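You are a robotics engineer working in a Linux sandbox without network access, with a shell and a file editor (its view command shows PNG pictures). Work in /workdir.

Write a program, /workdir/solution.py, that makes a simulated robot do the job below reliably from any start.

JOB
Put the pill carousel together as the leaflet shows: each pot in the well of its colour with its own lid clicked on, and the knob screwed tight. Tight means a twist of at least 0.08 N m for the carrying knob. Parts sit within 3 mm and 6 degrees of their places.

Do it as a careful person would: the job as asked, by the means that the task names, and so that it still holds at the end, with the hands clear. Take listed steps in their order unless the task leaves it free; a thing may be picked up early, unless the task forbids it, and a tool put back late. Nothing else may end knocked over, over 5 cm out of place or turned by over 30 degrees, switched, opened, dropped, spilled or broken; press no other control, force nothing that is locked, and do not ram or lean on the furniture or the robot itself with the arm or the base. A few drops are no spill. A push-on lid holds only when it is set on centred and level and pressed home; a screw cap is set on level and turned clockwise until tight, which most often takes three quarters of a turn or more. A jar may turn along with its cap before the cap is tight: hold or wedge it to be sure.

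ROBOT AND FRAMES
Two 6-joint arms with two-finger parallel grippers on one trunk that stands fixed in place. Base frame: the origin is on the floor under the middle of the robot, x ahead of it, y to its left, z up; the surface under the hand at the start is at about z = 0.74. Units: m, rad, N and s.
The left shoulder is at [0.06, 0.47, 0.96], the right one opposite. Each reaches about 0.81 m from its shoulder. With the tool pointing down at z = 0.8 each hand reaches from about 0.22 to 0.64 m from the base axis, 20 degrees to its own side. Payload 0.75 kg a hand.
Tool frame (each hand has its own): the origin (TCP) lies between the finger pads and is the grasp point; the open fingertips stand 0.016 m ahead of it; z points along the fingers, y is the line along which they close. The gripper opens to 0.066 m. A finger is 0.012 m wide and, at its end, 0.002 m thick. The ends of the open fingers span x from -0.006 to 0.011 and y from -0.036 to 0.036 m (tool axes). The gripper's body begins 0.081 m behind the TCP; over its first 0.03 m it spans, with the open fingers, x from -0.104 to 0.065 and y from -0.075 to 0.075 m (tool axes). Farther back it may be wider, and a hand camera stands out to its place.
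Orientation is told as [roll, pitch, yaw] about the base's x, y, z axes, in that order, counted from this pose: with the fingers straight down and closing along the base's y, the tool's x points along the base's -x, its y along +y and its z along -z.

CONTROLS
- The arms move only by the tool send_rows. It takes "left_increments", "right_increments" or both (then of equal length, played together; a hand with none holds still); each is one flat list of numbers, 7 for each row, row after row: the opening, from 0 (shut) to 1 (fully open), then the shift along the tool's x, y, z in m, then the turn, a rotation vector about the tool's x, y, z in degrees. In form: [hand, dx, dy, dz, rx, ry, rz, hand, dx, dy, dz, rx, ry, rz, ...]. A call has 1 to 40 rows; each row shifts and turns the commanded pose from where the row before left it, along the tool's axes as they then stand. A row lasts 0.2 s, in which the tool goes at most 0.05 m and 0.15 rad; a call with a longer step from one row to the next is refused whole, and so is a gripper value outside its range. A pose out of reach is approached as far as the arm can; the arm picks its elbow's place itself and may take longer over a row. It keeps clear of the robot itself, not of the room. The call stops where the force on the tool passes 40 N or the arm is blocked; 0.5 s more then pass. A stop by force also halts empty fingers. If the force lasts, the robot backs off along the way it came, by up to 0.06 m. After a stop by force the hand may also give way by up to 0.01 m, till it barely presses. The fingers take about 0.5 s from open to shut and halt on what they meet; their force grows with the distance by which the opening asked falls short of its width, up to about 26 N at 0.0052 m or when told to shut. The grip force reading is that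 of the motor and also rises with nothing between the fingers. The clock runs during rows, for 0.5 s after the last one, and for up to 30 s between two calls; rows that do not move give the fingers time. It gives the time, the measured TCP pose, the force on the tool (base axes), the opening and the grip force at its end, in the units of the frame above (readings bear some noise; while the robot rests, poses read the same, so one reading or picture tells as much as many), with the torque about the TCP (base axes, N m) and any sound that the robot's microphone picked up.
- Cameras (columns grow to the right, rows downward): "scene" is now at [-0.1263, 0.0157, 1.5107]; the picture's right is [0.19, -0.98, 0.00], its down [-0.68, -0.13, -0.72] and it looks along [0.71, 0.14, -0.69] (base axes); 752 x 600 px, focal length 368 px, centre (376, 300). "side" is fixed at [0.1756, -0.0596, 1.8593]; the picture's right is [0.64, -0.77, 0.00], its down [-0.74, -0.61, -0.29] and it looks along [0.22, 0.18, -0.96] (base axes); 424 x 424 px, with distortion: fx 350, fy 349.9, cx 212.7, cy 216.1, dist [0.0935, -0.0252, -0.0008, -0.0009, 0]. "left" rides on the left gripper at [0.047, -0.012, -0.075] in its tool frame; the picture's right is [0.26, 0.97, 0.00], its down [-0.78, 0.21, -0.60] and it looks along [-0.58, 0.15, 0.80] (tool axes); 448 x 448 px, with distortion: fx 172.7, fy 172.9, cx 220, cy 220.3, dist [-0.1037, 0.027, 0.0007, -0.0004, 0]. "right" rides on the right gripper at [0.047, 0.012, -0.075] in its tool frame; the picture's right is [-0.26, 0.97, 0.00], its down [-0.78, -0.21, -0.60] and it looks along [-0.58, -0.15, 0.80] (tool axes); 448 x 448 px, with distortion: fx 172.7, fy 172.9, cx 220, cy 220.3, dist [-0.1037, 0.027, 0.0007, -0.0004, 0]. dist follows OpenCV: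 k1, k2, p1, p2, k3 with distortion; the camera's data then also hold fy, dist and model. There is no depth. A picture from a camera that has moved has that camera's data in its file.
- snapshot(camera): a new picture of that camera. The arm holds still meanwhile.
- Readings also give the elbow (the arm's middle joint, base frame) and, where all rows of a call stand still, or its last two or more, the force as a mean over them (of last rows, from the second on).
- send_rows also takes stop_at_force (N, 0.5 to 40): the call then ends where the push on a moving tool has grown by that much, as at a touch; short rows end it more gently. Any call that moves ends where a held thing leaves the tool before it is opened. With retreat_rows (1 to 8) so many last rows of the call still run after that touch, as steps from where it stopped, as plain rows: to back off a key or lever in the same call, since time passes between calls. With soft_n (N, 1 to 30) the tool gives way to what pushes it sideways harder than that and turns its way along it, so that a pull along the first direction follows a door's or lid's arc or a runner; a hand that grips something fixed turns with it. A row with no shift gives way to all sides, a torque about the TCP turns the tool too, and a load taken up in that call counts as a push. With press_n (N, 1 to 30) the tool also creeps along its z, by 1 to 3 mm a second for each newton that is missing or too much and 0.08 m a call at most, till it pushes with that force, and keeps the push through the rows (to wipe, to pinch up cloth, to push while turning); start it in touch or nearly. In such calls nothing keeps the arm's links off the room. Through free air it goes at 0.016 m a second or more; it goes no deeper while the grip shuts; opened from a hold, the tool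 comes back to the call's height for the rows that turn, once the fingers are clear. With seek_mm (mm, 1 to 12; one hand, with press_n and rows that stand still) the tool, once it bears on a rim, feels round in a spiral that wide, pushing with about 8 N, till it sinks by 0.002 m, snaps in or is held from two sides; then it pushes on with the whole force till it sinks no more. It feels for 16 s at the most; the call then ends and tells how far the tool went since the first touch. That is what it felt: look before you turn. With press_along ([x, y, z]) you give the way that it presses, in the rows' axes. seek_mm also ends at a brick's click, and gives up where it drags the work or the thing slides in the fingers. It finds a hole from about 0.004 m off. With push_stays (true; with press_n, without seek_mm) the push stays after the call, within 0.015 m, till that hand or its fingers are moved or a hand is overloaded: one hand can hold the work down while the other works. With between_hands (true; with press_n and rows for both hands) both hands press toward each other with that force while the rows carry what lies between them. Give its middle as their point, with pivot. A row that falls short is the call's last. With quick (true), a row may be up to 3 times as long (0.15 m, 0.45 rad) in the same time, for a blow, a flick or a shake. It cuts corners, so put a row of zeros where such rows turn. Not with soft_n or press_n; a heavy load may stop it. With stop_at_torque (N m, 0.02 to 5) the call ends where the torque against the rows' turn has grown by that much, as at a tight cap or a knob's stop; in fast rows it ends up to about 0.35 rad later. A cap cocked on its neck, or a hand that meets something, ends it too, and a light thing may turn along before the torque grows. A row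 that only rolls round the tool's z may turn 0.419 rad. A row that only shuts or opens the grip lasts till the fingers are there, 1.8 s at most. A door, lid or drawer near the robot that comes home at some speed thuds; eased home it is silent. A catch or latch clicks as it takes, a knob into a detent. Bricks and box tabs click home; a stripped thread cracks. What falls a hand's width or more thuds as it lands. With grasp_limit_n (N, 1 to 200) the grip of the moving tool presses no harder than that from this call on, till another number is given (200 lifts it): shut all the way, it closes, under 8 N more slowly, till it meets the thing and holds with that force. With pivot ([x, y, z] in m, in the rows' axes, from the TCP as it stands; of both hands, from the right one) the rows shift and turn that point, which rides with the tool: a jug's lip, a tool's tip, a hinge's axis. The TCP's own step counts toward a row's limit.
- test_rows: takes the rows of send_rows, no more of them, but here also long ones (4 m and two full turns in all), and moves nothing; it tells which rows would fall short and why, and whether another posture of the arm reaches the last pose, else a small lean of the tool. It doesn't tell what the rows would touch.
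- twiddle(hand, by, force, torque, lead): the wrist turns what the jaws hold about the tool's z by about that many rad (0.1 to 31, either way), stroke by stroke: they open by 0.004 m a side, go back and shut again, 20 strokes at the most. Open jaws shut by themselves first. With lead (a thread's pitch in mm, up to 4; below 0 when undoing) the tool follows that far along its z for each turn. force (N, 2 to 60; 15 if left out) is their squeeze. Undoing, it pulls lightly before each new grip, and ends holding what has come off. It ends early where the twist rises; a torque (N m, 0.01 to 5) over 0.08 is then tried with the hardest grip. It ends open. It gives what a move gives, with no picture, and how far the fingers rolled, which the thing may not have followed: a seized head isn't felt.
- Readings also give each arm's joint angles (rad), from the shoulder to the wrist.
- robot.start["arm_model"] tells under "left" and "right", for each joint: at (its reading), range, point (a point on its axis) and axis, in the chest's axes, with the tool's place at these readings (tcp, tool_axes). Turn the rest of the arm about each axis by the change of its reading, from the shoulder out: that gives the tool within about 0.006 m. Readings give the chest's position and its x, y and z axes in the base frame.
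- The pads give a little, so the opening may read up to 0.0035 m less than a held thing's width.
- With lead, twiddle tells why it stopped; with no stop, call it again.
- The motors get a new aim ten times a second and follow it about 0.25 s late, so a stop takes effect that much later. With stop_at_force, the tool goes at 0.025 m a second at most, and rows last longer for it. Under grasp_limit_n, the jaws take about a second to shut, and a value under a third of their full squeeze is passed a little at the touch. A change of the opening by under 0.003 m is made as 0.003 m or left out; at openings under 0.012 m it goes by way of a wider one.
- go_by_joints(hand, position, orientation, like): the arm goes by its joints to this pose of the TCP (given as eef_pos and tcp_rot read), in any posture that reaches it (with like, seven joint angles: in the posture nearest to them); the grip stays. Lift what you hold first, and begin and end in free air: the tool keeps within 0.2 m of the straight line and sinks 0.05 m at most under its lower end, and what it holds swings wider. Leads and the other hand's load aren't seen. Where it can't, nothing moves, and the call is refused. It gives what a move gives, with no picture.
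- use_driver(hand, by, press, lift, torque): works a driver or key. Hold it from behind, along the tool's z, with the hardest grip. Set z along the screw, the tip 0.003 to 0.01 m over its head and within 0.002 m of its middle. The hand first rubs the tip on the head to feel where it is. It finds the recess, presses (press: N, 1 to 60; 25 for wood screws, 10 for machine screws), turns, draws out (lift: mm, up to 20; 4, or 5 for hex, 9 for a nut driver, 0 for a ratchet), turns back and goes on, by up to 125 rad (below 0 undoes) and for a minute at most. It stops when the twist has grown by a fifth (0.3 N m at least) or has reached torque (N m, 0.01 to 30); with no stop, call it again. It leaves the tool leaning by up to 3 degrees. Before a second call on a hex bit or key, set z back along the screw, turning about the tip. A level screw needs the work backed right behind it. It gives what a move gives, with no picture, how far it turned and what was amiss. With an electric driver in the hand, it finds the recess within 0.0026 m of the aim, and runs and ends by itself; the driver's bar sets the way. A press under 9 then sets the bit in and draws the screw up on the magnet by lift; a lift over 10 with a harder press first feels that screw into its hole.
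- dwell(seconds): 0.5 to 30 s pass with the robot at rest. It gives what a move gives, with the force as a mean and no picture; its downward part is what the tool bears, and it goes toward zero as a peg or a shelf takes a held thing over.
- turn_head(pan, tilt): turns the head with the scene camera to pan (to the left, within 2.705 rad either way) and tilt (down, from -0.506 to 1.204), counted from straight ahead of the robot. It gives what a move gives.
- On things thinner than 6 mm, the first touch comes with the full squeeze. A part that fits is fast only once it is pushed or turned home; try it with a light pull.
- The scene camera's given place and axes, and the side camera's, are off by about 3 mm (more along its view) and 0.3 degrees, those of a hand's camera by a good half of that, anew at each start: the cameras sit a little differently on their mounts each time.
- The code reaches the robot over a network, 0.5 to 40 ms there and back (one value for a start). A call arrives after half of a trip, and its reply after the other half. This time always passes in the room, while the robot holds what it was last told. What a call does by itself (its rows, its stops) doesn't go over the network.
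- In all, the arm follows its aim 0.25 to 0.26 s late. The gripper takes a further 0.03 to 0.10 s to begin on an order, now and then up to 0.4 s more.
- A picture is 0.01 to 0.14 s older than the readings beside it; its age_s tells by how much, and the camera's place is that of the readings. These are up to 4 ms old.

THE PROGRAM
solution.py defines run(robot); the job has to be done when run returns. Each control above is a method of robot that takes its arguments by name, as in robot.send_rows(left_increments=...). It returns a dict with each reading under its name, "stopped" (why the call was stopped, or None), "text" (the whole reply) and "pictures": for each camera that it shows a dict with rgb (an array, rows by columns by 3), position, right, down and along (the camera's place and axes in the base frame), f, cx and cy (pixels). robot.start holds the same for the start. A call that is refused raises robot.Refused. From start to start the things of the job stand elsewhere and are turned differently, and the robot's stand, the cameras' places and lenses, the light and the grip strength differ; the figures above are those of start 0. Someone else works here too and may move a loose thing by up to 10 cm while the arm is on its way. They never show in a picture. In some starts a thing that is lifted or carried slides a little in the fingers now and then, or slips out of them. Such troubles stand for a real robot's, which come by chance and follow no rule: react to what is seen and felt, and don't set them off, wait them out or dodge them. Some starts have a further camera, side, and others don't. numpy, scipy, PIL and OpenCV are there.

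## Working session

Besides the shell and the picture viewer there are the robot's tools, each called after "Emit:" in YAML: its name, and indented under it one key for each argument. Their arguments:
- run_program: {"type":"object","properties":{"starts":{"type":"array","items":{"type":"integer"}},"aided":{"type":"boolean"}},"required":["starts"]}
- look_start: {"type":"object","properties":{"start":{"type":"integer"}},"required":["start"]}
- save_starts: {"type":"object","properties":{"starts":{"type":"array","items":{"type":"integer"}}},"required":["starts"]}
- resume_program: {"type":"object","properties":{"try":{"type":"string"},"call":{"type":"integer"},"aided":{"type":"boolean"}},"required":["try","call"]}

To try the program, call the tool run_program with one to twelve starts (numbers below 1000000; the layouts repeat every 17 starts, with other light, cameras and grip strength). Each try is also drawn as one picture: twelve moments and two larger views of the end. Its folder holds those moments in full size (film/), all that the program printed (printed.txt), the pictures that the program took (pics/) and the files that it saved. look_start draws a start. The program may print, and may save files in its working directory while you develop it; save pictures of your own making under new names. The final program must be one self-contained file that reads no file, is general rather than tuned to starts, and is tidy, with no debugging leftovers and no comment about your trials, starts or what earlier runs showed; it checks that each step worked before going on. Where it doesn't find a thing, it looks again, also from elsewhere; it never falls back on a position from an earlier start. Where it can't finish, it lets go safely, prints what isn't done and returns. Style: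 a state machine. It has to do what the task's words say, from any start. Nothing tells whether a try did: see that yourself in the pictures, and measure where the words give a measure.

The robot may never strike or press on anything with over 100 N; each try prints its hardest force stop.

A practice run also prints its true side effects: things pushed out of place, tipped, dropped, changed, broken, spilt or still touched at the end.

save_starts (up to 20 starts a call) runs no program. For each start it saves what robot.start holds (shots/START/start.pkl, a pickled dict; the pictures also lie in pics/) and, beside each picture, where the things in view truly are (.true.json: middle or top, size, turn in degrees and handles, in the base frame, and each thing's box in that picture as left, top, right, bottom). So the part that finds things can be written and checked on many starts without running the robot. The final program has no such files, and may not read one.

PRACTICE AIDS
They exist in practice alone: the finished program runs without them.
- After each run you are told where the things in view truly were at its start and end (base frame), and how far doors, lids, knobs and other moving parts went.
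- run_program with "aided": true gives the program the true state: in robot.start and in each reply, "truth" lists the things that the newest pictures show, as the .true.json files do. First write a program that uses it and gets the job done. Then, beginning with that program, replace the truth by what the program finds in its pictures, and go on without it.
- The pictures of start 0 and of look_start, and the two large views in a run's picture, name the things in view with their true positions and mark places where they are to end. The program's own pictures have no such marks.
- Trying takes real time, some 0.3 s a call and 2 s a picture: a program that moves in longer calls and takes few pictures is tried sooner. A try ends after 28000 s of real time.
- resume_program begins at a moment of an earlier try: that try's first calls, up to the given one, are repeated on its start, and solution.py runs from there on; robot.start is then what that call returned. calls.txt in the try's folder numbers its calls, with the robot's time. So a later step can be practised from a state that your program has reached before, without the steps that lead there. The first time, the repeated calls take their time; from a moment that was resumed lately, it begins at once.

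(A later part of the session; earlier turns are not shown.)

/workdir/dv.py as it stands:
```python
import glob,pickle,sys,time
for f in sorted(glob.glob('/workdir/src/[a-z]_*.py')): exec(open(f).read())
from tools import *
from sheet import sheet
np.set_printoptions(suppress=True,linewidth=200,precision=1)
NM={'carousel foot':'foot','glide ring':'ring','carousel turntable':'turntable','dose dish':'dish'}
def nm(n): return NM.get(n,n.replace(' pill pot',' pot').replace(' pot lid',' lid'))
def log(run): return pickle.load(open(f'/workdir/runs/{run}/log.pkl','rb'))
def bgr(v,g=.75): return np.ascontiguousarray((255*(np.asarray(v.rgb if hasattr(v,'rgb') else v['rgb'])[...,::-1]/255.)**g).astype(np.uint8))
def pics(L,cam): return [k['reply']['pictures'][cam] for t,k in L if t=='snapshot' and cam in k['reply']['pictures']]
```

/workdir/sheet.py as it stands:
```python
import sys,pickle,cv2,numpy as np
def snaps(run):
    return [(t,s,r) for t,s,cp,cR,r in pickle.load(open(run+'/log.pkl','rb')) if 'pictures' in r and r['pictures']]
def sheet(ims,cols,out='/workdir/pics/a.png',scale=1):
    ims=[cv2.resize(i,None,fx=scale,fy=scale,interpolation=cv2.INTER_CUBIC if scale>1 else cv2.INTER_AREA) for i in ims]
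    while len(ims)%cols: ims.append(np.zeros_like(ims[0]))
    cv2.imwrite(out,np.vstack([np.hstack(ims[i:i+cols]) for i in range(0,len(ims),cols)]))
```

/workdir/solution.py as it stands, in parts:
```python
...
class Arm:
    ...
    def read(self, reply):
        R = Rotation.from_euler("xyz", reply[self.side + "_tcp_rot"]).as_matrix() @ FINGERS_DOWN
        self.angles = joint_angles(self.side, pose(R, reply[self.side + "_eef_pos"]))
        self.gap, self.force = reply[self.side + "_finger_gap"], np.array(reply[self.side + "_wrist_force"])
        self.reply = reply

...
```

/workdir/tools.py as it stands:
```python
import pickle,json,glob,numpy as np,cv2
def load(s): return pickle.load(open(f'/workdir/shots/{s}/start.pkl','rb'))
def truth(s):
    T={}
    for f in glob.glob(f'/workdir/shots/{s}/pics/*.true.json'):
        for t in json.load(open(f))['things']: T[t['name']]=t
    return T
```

```bash
cd /workdir && grep -v STATE runs/011_start9/dev.txt | grep -v "locate\|gap 0.0[0-9]* 0\|grasp miss" | cut -c1-200; tail -32 runs/011_start7/dev.txt | grep '^\[' | cut -c1-200
```

```text
[11.6] found 21 fixtures 59
[55.5] === drag [0.46 0.07 0.74]
[87.5] [0.46 0.07 0.74] T[0.46, 0.066, 0.806]/0/175.0
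[87.5] ===  ring left lean 0.2
[100.0] in hand ring q 0.63 [-3.71  1.83  0.71] at [ 2.17  1.83 19.77] gap 0.0546 T[0.331, 0.085, 0.77]/1/51.0
[103.6] in hand ring q 0.62 [ 2.62 -1.68 -1.74] at [ 4.79  0.15 18.03] gap 0.0546 T[0.456, 0.069, 0.887]/1/51.0
[108.7] hover [-0.04 -0.16  3.3 ]
[118.0]    >> send_rows stopped in row 3 (left hand): it sank and bears again, or is held from two sides; the commanded pose is now the measured one ['the left tool went since the first touch: [-0.004
[118.7] sought [ -0.83   0.48 -11.06] [ -0.9    0.55 -10.96] T[0.459, 0.067, 0.863]/1/51.0 T[0.46, 0.066, 0.806]/0/175.0
[121.4] released above seat 0.03135918190276825 [-0.57 -0.11  0.98  2.72  1.71 -4.67] [ 3.4 -2.2  3.1]
[125.9] fitted ring T[0.46, 0.066, 0.76]/0/52.0 T[0.46, 0.066, 0.806]/0/175.0
[125.9] ===  turntable left lean 0.2
[136.1] in hand turntable q 0.73 [-0.11  0.29 -0.63] at [ 5.    0.29 25.09] gap 0.0308 T[0.521, 0.376, 0.777]/0/-117.0
[141.3] in hand turntable q 0.73 [-0.01 -0.09  0.01] at [ 4.99  0.2  25.1 ] gap 0.0308 T[0.458, 0.065, 0.896]/0/-150.0
[142.5] hover [-0.53 -0.39  3.3 ]
[155.7] sought [ -0.61   0.82 -75.77] [ -0.61   0.82 -75.77] T[0.46, 0.067, 0.807]/0/-150.0 T[0.46, 0.066, 0.806]/0/175.0
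[157.1] released above seat 0.017045506529962666 [-0.12  0.    0.49  2.3   0.75  0.59] [ 1.5 -2.2  2.1]
[161.1] fitted turntable T[0.46, 0.066, 0.778]/0/-150.0 T[0.46, 0.066, 0.806]/0/175.0
[161.1] === dial left 0.2 white -1.2786821833973487
[177.0] ===  green pot right lean 0.1
[191.5] in hand green pot q 0.91 [-0.7  -0.5   2.14] at [ 5.04 -0.5  36.45] gap 0.0408 T[0.314, -0.444, 0.78]/0/167.0
[196.4] in hand green pot q 0.66 [-0.7   0.37  1.44] at [ 4.35 -0.13 37.89] gap 0.0408 T[0.44, 0.003, 0.828]/0/-126.0
[199.9] hover [-0.36  0.53 11.39]
[201.5] down [ 0.53  1.17 -1.42] [2.7 3.2 3.8]
[204.1] fitted green pot T[0.439, 0.003, 0.786]/0/-126.0 T[0.46, 0.066, 0.806]/0/175.0
[204.1] === dial right 0.30000000000000004 green -0.8695882667586387
[215.9] ===  yellow pot right lean 0.3
[224.9] in hand yellow pot q 0.95 [-0.95 -0.61  0.83] at [ 9.06 -0.61 36.18] gap 0.0408 T[0.571, -0.15, 0.781]/0/-53.0
[228.1] in hand yellow pot q 0.59 [-0.42  0.27  0.57] at [ 8.64 -0.34 36.74] gap 0.0408 T[0.441, 0.0, 0.828]/0/-11.0
[229.9] hover [-0.27  0.53 11.17]
[231.4] down [ 0.24 -0.09 -0.23] [0.3 0.3 3.9]
[234.2] fitted yellow pot T[0.442, 0.001, 0.786]/0/-10.0 T[0.46, 0.066, 0.806]/0/175.0
[234.2] === dial right 0.4 yellow -0.9183977533967608
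[245.9] ===  orange pot right lean 0.4
[254.5] in hand orange pot q 0.88 [-0.83 -0.51  0.88] at [11.19 -0.51 35.73] gap 0.0404 T[0.545, -0.054, 0.781]/0/95.0
[257.1] in hand orange pot q 0.75 [-0.8  -0.6   4.16] at [10.4  -1.11 39.89] gap 0.0404 T[0.443, 0.001, 0.83]/0/121.0
[258.7] hover [-0.32  0.03 11.49]
[260.2] down [1.04 0.02 1.33] [1.5 2.6 5.2]
[263.1] fitted orange pot T[0.442, 0.002, 0.786]/0/122.0 T[0.46, 0.066, 0.806]/0/175.0
[263.1] === dial right 0.4 orange -0.9257223799662723
[274.9] ===  red pot right lean 0.3
[283.7] in hand red pot q 0.88 [-1.64 -0.52  0.92] at [ 8.66 -0.52 34.78] gap 0.0406 T[0.337, -0.145, 0.782]/0/145.0
[286.7] in hand red pot q 0.82 [-0.26  0.3   0.98] at [ 8.4  -0.22 35.76] gap 0.0406 T[0.439, 0.0, 0.827]/1/168.0
[288.4] hover [ 0.46 -0.02 10.53]
[289.9] down [ 0.21  0.8  -0.61] [1.  1.4 3.5]
[292.5] fitted red pot T[0.439, 0.002, 0.786]/0/168.0 T[0.46, 0.066, 0.806]/0/175.0
[292.5] === dial right 0.4 red -0.8737090374182283
[304.0] ===  pink pot right lean 0.3
[312.2] in hand pink pot q 0.99 [-1.42 -0.42  1.39] at [ 8.4  -0.42 35.38] gap 0.0402 T[0.424, -0.117, 0.782]/0/43.0
[314.8] in hand pink pot q 0.77 [ 0.15  0.25 -0.3 ] at [ 8.55 -0.17 35.09] gap 0.0402 T[0.441, 0.001, 0.828]/0/73.0
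[320.1] hover [ 1.03 -0.9  11.03]
[321.6] down [-0.31  0.24 -0.27] [0.6 0.1 4.4]
[324.4] fitted pink pot T[0.441, 0.001, 0.786]/0/74.0 T[0.46, 0.066, 0.806]/0/175.0
[324.4] === dial right 0.4 pink -0.9118218565539481
[337.5] ===  purple pot right lean 0.3
[347.6] in hand purple pot q 0.97 [-0.55 -0.52  0.86] at [ 8.1  -0.52 35.05] gap 0.0402 T[0.578, -0.37, 0.784]/0/-90.0
[352.0] in hand purple pot q 0.78 [-0.21  0.28  0.74] at [ 7.89 -0.24 35.79] gap 0.0402 T[0.441, 0.002, 0.828]/0/-27.0
[353.6] hover [-0.19  0.47 10.85]
[355.1] down [ 0.41  0.84 -0.98] [-1.7 -1.2  5.4]
[358.1] fitted purple pot T[0.441, 0.002, 0.786]/0/-26.0 T[0.46, 0.066, 0.806]/0/175.0
[358.1] === dial right 0.4 purple -0.9182814978745774
[371.8] ===  blue pot right lean 0.3
[384.4] in hand blue pot q 0.97 [-1.34 -0.4   1.46] at [ 7.54 -0.4  35.03] gap 0.0408 T[0.651, -0.373, 0.784]/0/-30.0
[389.6] in hand blue pot q 0.79 [ 0.42 -0.   -0.65] at [ 7.95 -0.4  34.38] gap 0.0408 T[0.441, 0.001, 0.828]/0/35.0
[394.2] hover [-0.69  0.14 10.48]
[395.7] down [-1.04  0.97 -0.64] [-6.1 -7.3  5.5]
[398.5] fitted blue pot T[0.44, 0.002, 0.786]/0/35.0 T[0.46, 0.066, 0.806]/0/175.0
[398.5] === dial right 0.4 blue -0.9072753941071251
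[415.9] ===  green lid right lean 0.2
[425.5] in hand green lid q 1.00 [-0.32 -0.35  0.4 ] at [ 3.23 -0.35 20.53] gap 0.0482 
[429.1] in hand green lid q 0.69 [ 0.1   0.15 -0.02] at [ 3.33 -0.2  20.51] gap 0.0482 
[431.7] hover [-0.8   0.48 10.69]
[433.2] down [-0.74 -0.64 -0.72] [-10.  -11.1   4.6]
[437.0]    >> send_rows stopped in row 3 (right hand): it sank and bears again, or is held from two sides; the commanded pose is now the measured one ['the right tool went since the first touch: [0.00
[437.7] pressed [-0.12 -2.14 -2.48] [ 0.12 -2.52 -1.96]
[440.6] fitted green lid  T[0.46, 0.066, 0.806]/0/175.0
[440.6] === dial left 0.5 blue -2.6781630451130085
[470.8] ===  yellow lid left lean 0.4
[481.9] in hand yellow lid q 1.00 [-0.76  0.2  -0.34] at [ 5.55  0.2  20.63] gap 0.0478 T[0.3, -0.051, 0.769]/0/-19.0
[485.3] in hand yellow lid q 0.78 [ 0.09  0.07 -0.02] at [ 5.63  0.27 20.61] gap 0.0478 T[0.399, 0.092, 0.845]/0/22.0
[489.0] hover [ 0.1  -0.24 10.5 ]
[490.5] down [ 1.26 -0.42  1.26] [-0.2  2.5  6. ]
[493.2]    >> send_rows stopped in row 3 (left hand): it sank and bears again, or is held from two sides; the commanded pose is now the measured one ['the left tool went since the first touch: [-0.000
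[493.9] pressed [ 1.32 -1.89 -0.93] [ 1.32 -2.08 -0.84]
[496.7] fitted yellow lid T[0.398, 0.091, 0.801]/0/23.0 T[0.46, 0.066, 0.805]/0/175.0
[496.7] ===  orange lid right lean 0.4
[513.3] in hand orange lid q 1.00 [-0.74 -0.26 -0.22] at [ 6.55 -0.26 20.04] gap 0.0478 T[0.501, -0.171, 0.77]/0/-96.0
[516.9] in hand orange lid q 0.79 [ 0.16 -0.11 -0.19] at [ 6.71 -0.38 19.85] gap 0.0478 T[0.4, 0.035, 0.842]/0/-100.0
[520.4] hover [ 0.44  0.23 11.68]
[521.9] down [1.   0.42 1.18] [0.9 0.5 5.7]
[524.8]    >> send_rows stopped in row 3 (right hand): it sank and bears again, or is held from two sides; the commanded pose is now the measured one ['the right tool went since the first touch: [-0.0
[525.5] pressed [ 1.24  3.58 -1.34] [ 1.39  4.05 -0.43]
[528.4] fitted orange lid T[0.401, 0.038, 0.801]/0/-101.0 T[0.46, 0.066, 0.805]/0/175.0
[528.4] ===  red lid right lean 0.5
[540.6] in hand red lid q 1.00 [-0.53 -0.13 -0.49] at [ 5.49 -0.13 20.18] gap 0.048 T[0.465, -0.45, 0.772]/1/131.0
[545.4] in hand red lid q 0.74 [-0.28 -0.14  0.22] at [ 5.21 -0.27 20.39] gap 0.048 T[0.447, -0.001, 0.842]/0/171.0
[547.0] hover [ 0.01 -0.23 11.33]
[548.5] down [0.63 0.01 0.98] [-2.1 -2.5  6.2]
[551.5]    >> send_rows stopped in row 3 (right hand): it sank and bears again, or is held from two sides; the commanded pose is now the measured one ['the right tool went since the first touch: [0.00
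[552.2] pressed [ 1.28 -3.38 -1.57] [ 1.26 -3.83 -1.18]
[554.9] fitted red lid T[0.448, 0.0, 0.801]/0/172.0 T[0.46, 0.066, 0.805]/0/175.0
[554.9] === dial right 0.6000000000000001 red -1.021515816834762
[566.7] ===  pink lid right lean 0.7
[580.6] in hand pink lid q 1.00 [-1.19 -0.2  -0.82] at [ 7.71 -0.2  20.06] gap 0.0478 
[584.5] in hand pink lid q 0.96 [ 0.06 -0.08 -0.07] at [ 7.77 -0.28 19.99] gap 0.0478 
[590.3] hover [ 1.04 -1.54 13.05]
[592.0] down [ 1.03 -0.33  0.67] [1.  1.4 5.2]
[594.5]    >> send_rows stopped in row 3 (right hand): it sank and bears again, or is held from two sides; the commanded pose is now the measured one ['the right tool went since the first touch: [0.00
[595.2] pressed [ 0.94 -2.88 -1.83] [ 0.75 -3.06 -1.83]
[597.8] fitted pink lid  T[0.46, 0.066, 0.805]/0/175.0
[597.8] === dial right 0.6000000000000001 pink -0.9933013695880405
[612.5] ===  purple lid right lean 0.5
[623.3] in hand purple lid q 1.00 [-1.13 -0.23  0.13] at [ 6.62 -0.23 20.86] gap 0.0478 
[626.8] in hand purple lid q 0.74 [ 0.06 -0.26  0.14] at [ 6.68 -0.48 21.  ] gap 0.0478 
[631.4] hover [ 0.52  0.36 10.97]
[633.0] down [0.91 0.32 0.99] [1.9 0.7 3.9]
[636.6]    >> send_rows stopped in row 3 (right hand): it sank and bears again, or is held from two sides; the commanded pose is now the measured one ['the right tool went since the first touch: [0.00
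[637.3] pressed [ 1.35 -2.81 -1.68] [ 1.34 -3.06 -1.46]
[640.2] fitted purple lid  T[0.46, 0.067, 0.805]/0/175.0
[640.2] === dial right 0.6000000000000001 purple -0.9577412544675591
[651.9] ===  blue lid right lean 0.5
[664.1] in hand blue lid q 1.00 [-0.6  -0.16 -0.47] at [ 5.66 -0.16 19.56] gap 0.0482 
[667.5] in hand blue lid q 0.80 [-0.11 -0.1   0.45] at [ 5.55 -0.26 20.01] gap 0.0482 
[673.0] hover [-0.18  1.81 10.24]
[674.5] down [-0.52 -1.34  0.4 ] [0.7 1.4 4.8]
[678.1]    >> send_rows stopped in row 3 (right hand): it sank and bears again, or is held from two sides; the commanded pose is now the measured one ['the right tool went since the first touch: [0.00
[678.8] pressed [ 1.43 -3.07 -2.26] [ 1.5  -3.3  -1.94]
[681.6] fitted blue lid  T[0.46, 0.067, 0.805]/0/175.0
[681.6] ===  long column left lean 0.1
[699.2] in hand long column q 1.00 [-0.32  0.19 -0.51] at [ 5.71  0.19 37.6 ] gap 0.024 T[0.303, 0.21, 0.784]/0/59.0
[703.5] in hand long column q 0.76 [ 0.41 -0.28  0.08] at [ 6.12 -0.09 37.68] gap 0.024 T[0.458, 0.069, 0.91]/0/61.0
[707.8] hover [-0.34  0.27  4.62]
[719.9]    >> send_rows None ['the left tool went since the first touch: [-0.0017, 0.0018, -0.0646]']
[720.6] sought [ -1.25   0.41 -68.06] [ -1.54   0.51 -68.75] T[0.46, 0.067, 0.826]/1/62.0 T[0.46, 0.067, 0.805]/0/175.0
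[721.9] released above seat 0.0010032829042842736 [ 0.11  0.04 -2.46  3.26  1.19  0.49] [ 3.6 -2.5  7.7]
[726.4] fitted long column T[0.46, 0.067, 0.812]/0/62.0 T[0.46, 0.067, 0.805]/0/175.0
[726.4] ===  dish left lean 0.1
[736.6] in hand dish q 1.00 [-0.82  0.38 -0.08] at [ 2.93  0.38 19.55] gap 0.0566 T[0.32, 0.319, 0.773]/0/65.0
[741.2] in hand dish q 0.69 [ 0.13 -0.21  0.06] at [ 3.06  0.17 19.61] gap 0.0566 T[0.459, 0.066, 0.897]/0/51.0
[745.4] hover [-0.15  0.49  3.11]
[752.6]    >> send_rows stopped in row 3 (left hand): it sank and bears again, or is held from two sides; the commanded pose is now the measured one ['the left tool went since the first touch: [-0.002
[753.4] sought [ -0.43   0.9  -16.5 ] [ -0.37   0.81 -15.91] T[0.46, 0.067, 0.866]/0/51.0 T[0.46, 0.067, 0.805]/0/175.0
[754.9] released above seat 0.0005897652007926801 [-0.19  0.17 -1.2   0.17  1.25 -0.99] [ 1.5 -2.   3.4]
[758.1] fitted dish T[0.46, 0.067, 0.839]/0/51.0 T[0.46, 0.067, 0.805]/0/175.0
[758.1] ===  short column left lean 0.0
[768.2] in hand short column q 1.00 [-1.01  0.29 -0.17] at [ 2.36  0.29 18.78] gap 0.0188 T[0.292, 0.389, 0.772]/0/74.0
[773.0] in hand short column q 0.25 [0.6  0.67 0.02] at [ 2.97  0.96 18.8 ] gap 0.0188 T[0.458, 0.066, 0.897]/0/49.0
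[778.2] hover [-0.64 -0.21  3.59]
[785.5]    >> send_rows stopped in row 3 (left hand): it sank and bears again, or is held from two sides; the commanded pose is now the measured one ['the left tool went since the first touch: [0.0002
[786.2] sought [  1.4    0.45 -30.56] [  0.7    0.5  -30.45] T[0.46, 0.067, 0.852]/0/50.0 T[0.46, 0.067, 0.805]/0/175.0
[787.1] released above seat -0.0009540499219525683 [ 0.    0.   -0.2   0.   -0.    0.02] [-7.5  7.8 -2.2]
[789.7] fitted short column T[0.46, 0.067, 0.852]/0/50.0 T[0.46, 0.067, 0.805]/0/175.0
[789.7] === relay knob right 0.2 [ 0.32 -0.02  0.74]
[808.1] in hand knob q 1.00 [-1.78 -0.43  0.4 ] at [ 0.5  -0.43 19.88] gap 0.0348 
[811.6] set down [ 0.89 -0.31  0.4  -0.2  -0.99 -3.95]
[814.2] ===  knob left lean 0.0
[834.0] in hand knob q 0.98 [-0.3   0.32 -0.67] at [ 0.81  0.32 18.57] gap 0.0348 
[838.3] in hand knob q 0.93 [-0.21 -0.24  0.24] at [ 0.59  0.08 18.81] gap 0.0348 
[839.6] hover [0.07 0.51 2.83]
[857.7]    >> send_rows None ['the left tool went since the first touch: [0.0045, 0.0038, -0.0004]']
[858.4] sought [ 0.62  6.84 -9.07] [ 0.41  6.73 -8.96]  T[0.464, 0.071, 0.805]/0/172.0
[888.7]    >> twiddle the arm has no room for the strokes ['fingers rolled: 3.211', 'strokes: 5', 'stopped: the arm has no room for the strokes']
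[888.7] twiddled 4.835680687383936 0.0352 [  6.24   4.26 126.87]
[926.3]    >> twiddle the arm has no room for the strokes ['fingers rolled: 2.059', 'strokes: 4', 'stopped: the arm has no room for the strokes']
[926.3] twiddled 1.4505506024911075 0.0352 [  2.91   5.82 128.32]
[953.0]    >> twiddle the arm has no room for the strokes ['fingers rolled: 0.052', 'strokes: 3', 'stopped: the arm has no room for the strokes']
[953.0] twiddled 3.2901390823589782 0.0342 [  2.53   5.33 131.61]
[956.6] fitted knob  T[0.464, 0.071, 0.805]/0/172.0
[134.2] sought [  0.63   0.28 -72.49] [  0.55   0.3  -72.49] T[0.44, 0.035, 0.81]/1/-36.0 T[0.44, 0.035, 0.806]/0/-179.0
[135.6] released above seat 0.01771936782030375 [ 0.02  0.21  1.1  -0.85 -0.55 -0.33] [ 0.7 -2.1  2. ]
[139.5] locate foot q 0.92 [ 0.27 -0.43  5.96 -0.45  1.39 -1.14] z 0.7434
[139.5] fitted turntable T[0.44, 0.035, 0.778]/0/-36.0 T[0.44, 0.035, 0.806]/0/-179.0
[139.5] STATE 68 green pot
[139.5] === dial left 0.2 white 3.010417626946357
[146.1] locate foot q 0.80 [ 3.61 -4.87  1.25 -1.17  0.98 -2.51] z 0.7446
[147.8]    >> send_rows stopped in row 4 (left hand): the force on the tool passed its limit at 40 N (the readings are from after the stop); the commanded pose is now the measured one ['stops so far: 
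[148.5]    >> go_by_joints None ['stops so far: 1, the hardest at 40 N']
[148.5] Traceback (most recent call last):
```

View /workdir/runs/011_start9/film.png

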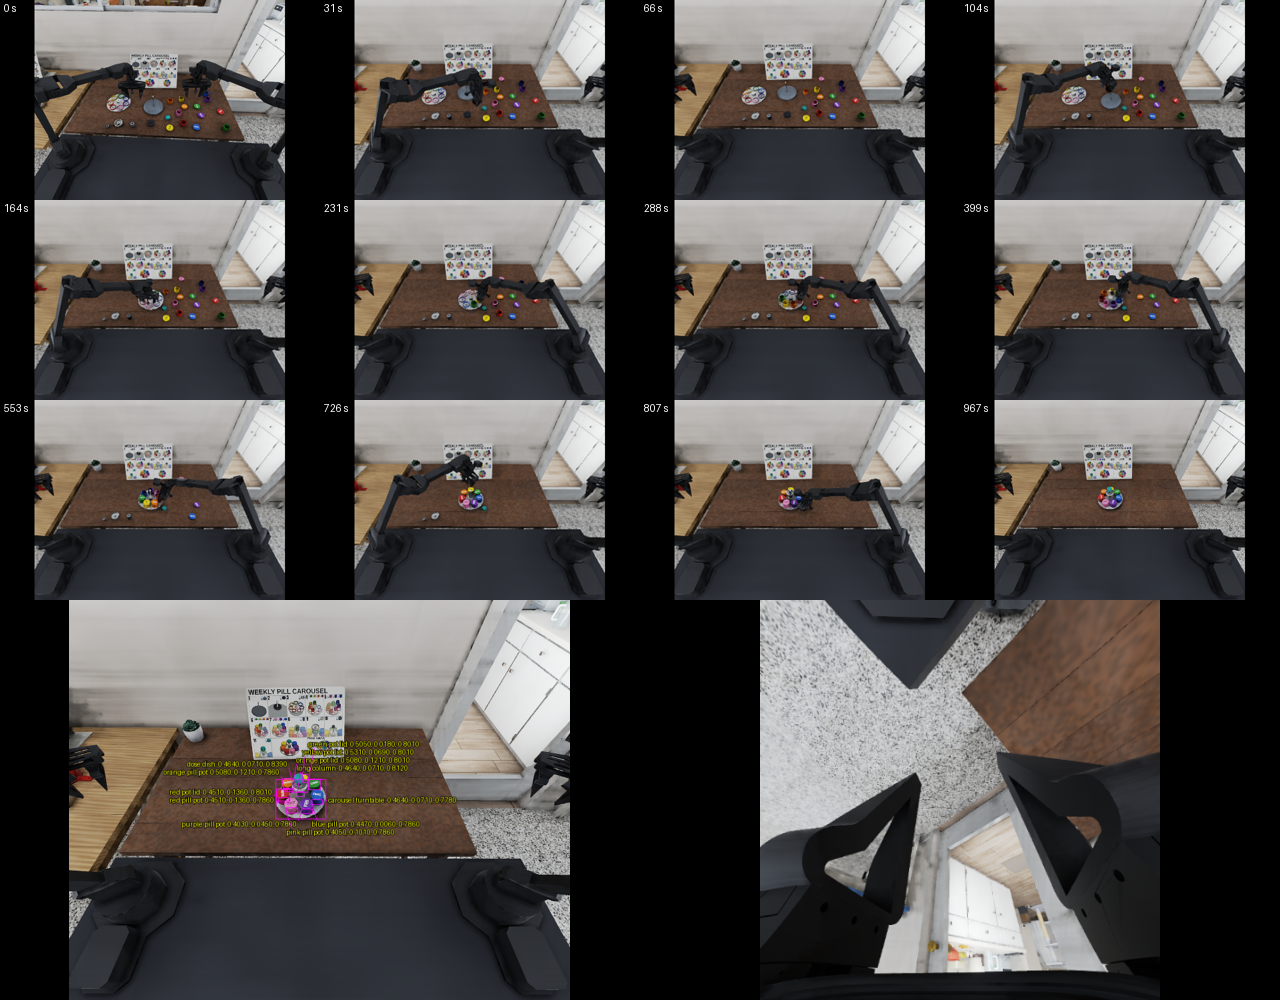

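```bash
cd /workdir
grep -n "sound\|click\|heard" runs/011_start9/dev.txt | cut -c1-20,150-420 | head; grep ">>" runs/011_start9/dev.txt | sed -n 2,3p | cut -c130-; cat > m14.py <<'E'
exec(open('/workdir/dv.py').read())
np.set_printoptions(precision=3)
L=log('011_start7');C=[(t,k) for t,k in L if 'args' in k]
for t,k in C[-5:]:
    r=k['reply']
    if t!='snapshot': print(t,r['t'],r['left_eef_pos'],r['left_tcp_rot'],r['left_wrist_force'],r['left_joint angles'],r['left_finger_gap'])
print(np.reshape(C[-2][1]['args']['left_increments'],(-1,7)))
ims=[bgr(p,.6) for p in pics(L,'left')[-1:]]
L=log('011_start9');C=[(t,k) for t,k in L if 'args' in k]
for t,k in C[-16:]:
    r=k['reply']
    if t!='snapshot': print(t,r['t'],r['left_eef_pos'],r['left_tcp_rot'],r['left_wrist_force'],r['left_moment'],r['left_joint angles'],r['left_finger_gap'])
ims+=[bgr(p,.6) for p in pics(L,'left')[-5:]]
cv2.imwrite('pics/a.png',np.vstack([np.hstack(ims[:3]),np.hstack(ims[3:6])]))
E
python3 m14.py; ls -la --time-style=full-iso runs/011_start9/state_0027.pkl runs/011_start9/log.pkl solution.py runs/011_start9/pics | head -12
```

```text
169:[437.0]    >> se one ['the right tool went since the first touch: [0.0012, 0.0003, -0.0011]', 'heard: snap', 'stopped in row 3 (right hand): it sank and bears again, or is held from two sides; the commanded pose is now the measured one']
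188:[493.2]    >> seone ['the left tool went since the first touch: [-0.0004, -0.0015, -0.0014]', 'heard: snap', 'stopped in row 3 (left hand): it sank and bears again, or is held from two sides; the commanded pose is now the measured one']
202:[524.8]    >> se one ['the right tool went since the first touch: [-0.0017, 0.0022, -0.0017]', 'heard: snap', 'stopped in row 3 (right hand): it sank and bears again, or is held from two sides; the commanded pose is now the measured one']
216:[551.5]    >> se one ['the right tool went since the first touch: [0.0029, -0.001, -0.002]', 'heard: snap', 'stopped in row 3 (right hand): it sank and bears again, or is held from two sides; the commanded pose is now the measured one']
235:[594.5]    >> se one ['the right tool went since the first touch: [0.002, -0.0011, -0.0015]', 'heard: snap', 'stopped in row 3 (right hand): it sank and bears again, or is held from two sides; the commanded pose is now the measured one']
254:[636.6]    >> se one ['the right tool went since the first touch: [0.002, -0.0013, -0.0018]', 'heard: snap', 'stopped in row 3 (right hand): it sank and bears again, or is held from two sides; the commanded pose is now the measured one']
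273:[678.1]    >> se one ['the right tool went since the first touch: [0.0011, 0.0, -0.0015]', 'heard: snap', 'stopped in row 3 (right hand): it sank and bears again, or is held from two sides; the commanded pose is now the measured one']
now the measured one ['the right tool went since the first touch: [0.0012, 0.0003, -0.0011]', 'heard: snap', 'stopped in row 3 (right hand): it sank and bears again, or is held from two sides; the commanded pose is now the measured one']
ow the measured one ['the left tool went since the first touch: [-0.0004, -0.0015, -0.0014]', 'heard: snap', 'stopped in row 3 (left hand): it sank and bears again, or is held from two sides; the commanded pose is now the measured one']
send_rows 146.1 [0.4971, 0.0565, 0.8243] [0.075, -0.163, -2.606] [4.6, -3.7, 2.2] [0.698, 1.138, 0.0, 0.469, 0.178, 1.517, -1.909] 0.0576
send_rows 147.8 [0.5013, 0.0525, 0.8225] [0.103, -0.152, -2.616] [14.1, -11.5, -1.4] [0.7, 1.141, 0.0, 0.469, 0.178, 1.485, -1.92] 0.0576
go_by_joints 148.5 [0.5005, 0.0531, 0.8179] [0.099, -0.154, -2.616] [16.6, -13.3, -0.6] [0.7, 1.143, 0.0, 0.483, 0.178, 1.475, -1.922] 0.0576
[[ 0.879  0.001 -0.002  0.009  0.376 -0.121 -0.205]
 [ 0.879 -0.002 -0.     0.013  0.471 -0.16   0.416]
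 [ 0.879  0.001  0.002  0.002 -0.504  0.176  0.11 ]
 [ 0.879  0.     0.     0.     0.     0.    -0.   ]]
send_rows 839.6 [0.4606, 0.0652, 0.8945] [0.049, 0.003, -0.768] [3.5, -3.1, 2.8] [0.15, 0.21, 0.01] [0.808, 0.89, 0.0, 0.709, -0.049, 1.55, 0.04] 0.0348
send_rows 857.7 [0.4655, 0.0691, 0.8826] [0.053, 0.014, -0.791] [10.1, -9.0, 11.0] [0.14, 0.4, -0.03] [0.798, 0.911, 0.0, 0.71, -0.052, 1.536, 0.009] 0.0346
go_by_joints 858.4 [0.4653, 0.0692, 0.8827] [0.051, 0.014, -0.792] [3.3, -1.8, -0.8] [0.14, -0.12, -0.01] [0.798, 0.911, 0.0, 0.71, -0.051, 1.538, 0.007] 0.0346
twiddle 888.7 [0.4657, 0.0697, 0.8875] [-0.051, 0.007, 2.903] [-13.1, 13.3, -5.8] [-0.26, -0.22, 0.04] [0.796, 0.915, 0.0, 0.688, -0.047, 1.56, -2.585] 0.0352
twiddle 926.3 [0.4627, 0.0713, 0.889] [-0.054, -0.021, 2.567] [6.1, -4.9, 1.9] [0.14, 0.21, 0.05] [0.798, 0.908, 0.0, 0.695, -0.049, 1.571, -2.92] 0.0352
twiddle 953.0 [0.4622, 0.0707, 0.8923] [-0.058, -0.007, 2.798] [10.2, -10.1, 6.9] [0.25, 0.26, 0.06] [0.799, 0.906, 0.0, 0.686, -0.049, 1.581, -2.688] 0.0342
go_by_joints 953.7 [0.4621, 0.0708, 0.8924] [-0.058, -0.007, 2.796] [-8.4, 9.1, -6.2] [-0.21, -0.25, -0.04] [0.799, 0.906, 0.0, 0.684, -0.049, 1.581, -2.69] 0.034
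send_rows 955.0 [0.4615, 0.0712, 0.8873] [-0.059, -0.009, 2.794] [4.2, -4.9, -2.6] [-0.06, -0.02, 0.01] [0.799, 0.906, 0.0, 0.703, -0.049, 1.567, -2.69] 0.053
send_rows 956.6 [0.4617, 0.0708, 0.9262] [-0.059, -0.011, 2.807] [-13.9, 14.0, -3.6] [-0.16, -0.12, -0.04] [0.799, 0.92, 0.0, 0.546, -0.049, 1.71, -2.686] 0.053
send_rows 965.2 [0.2898, 0.5842, 1.0384] [0.047, 0.007, 0.375] [8.0, 3.0, 3.7] [-0.12, 0.16, 0.03] [-0.424, -0.332, 0.0, 1.986, -0.047, 1.494, -0.047] 0.053
send_rows 966.7 [0.2731, 0.5889, 1.0344] [0.042, 0.0, 0.511] [6.4, 3.7, 4.3] [-0.18, 0.21, 0.0] [-0.475, -0.375, 0.0, 2.037, -0.042, 1.484, 0.04] 0.053
-rw-r--r-- 1 agent agent 84192739 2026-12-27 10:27:32.205732535 +0000 runs/011_start9/log.pkl
-rw-r--r-- 1 agent agent    79756 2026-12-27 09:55:22.611482358 +0000 runs/011_start9/state_0027.pkl
-rw-r--r-- 1 agent agent    64840 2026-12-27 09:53:11.177378969 +0000 solution.py

runs/011_start9/pics:
total 42340
drwxr-xr-x 2 agent agent  12288 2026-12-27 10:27:20.233043936 +0000 .
drwxr-xr-x 4 agent agent   4096 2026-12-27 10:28:34.397735158 +0000 ..
-rw-r--r-- 1 agent agent    274 1970-01-01 00:00:00.000000000 +0000 000_left.json
-rw-r--r-- 1 agent agent 330232 1970-01-01 00:00:00.000000000 +0000 000_left.png
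-rw-r--r-- 1 agent agent    278 1970-01-01 00:00:00.000000000 +0000 000_right.json
-rw-r--r-- 1 agent agent 321695 1970-01-01 00:00:00.000000000 +0000 000_right.png
```

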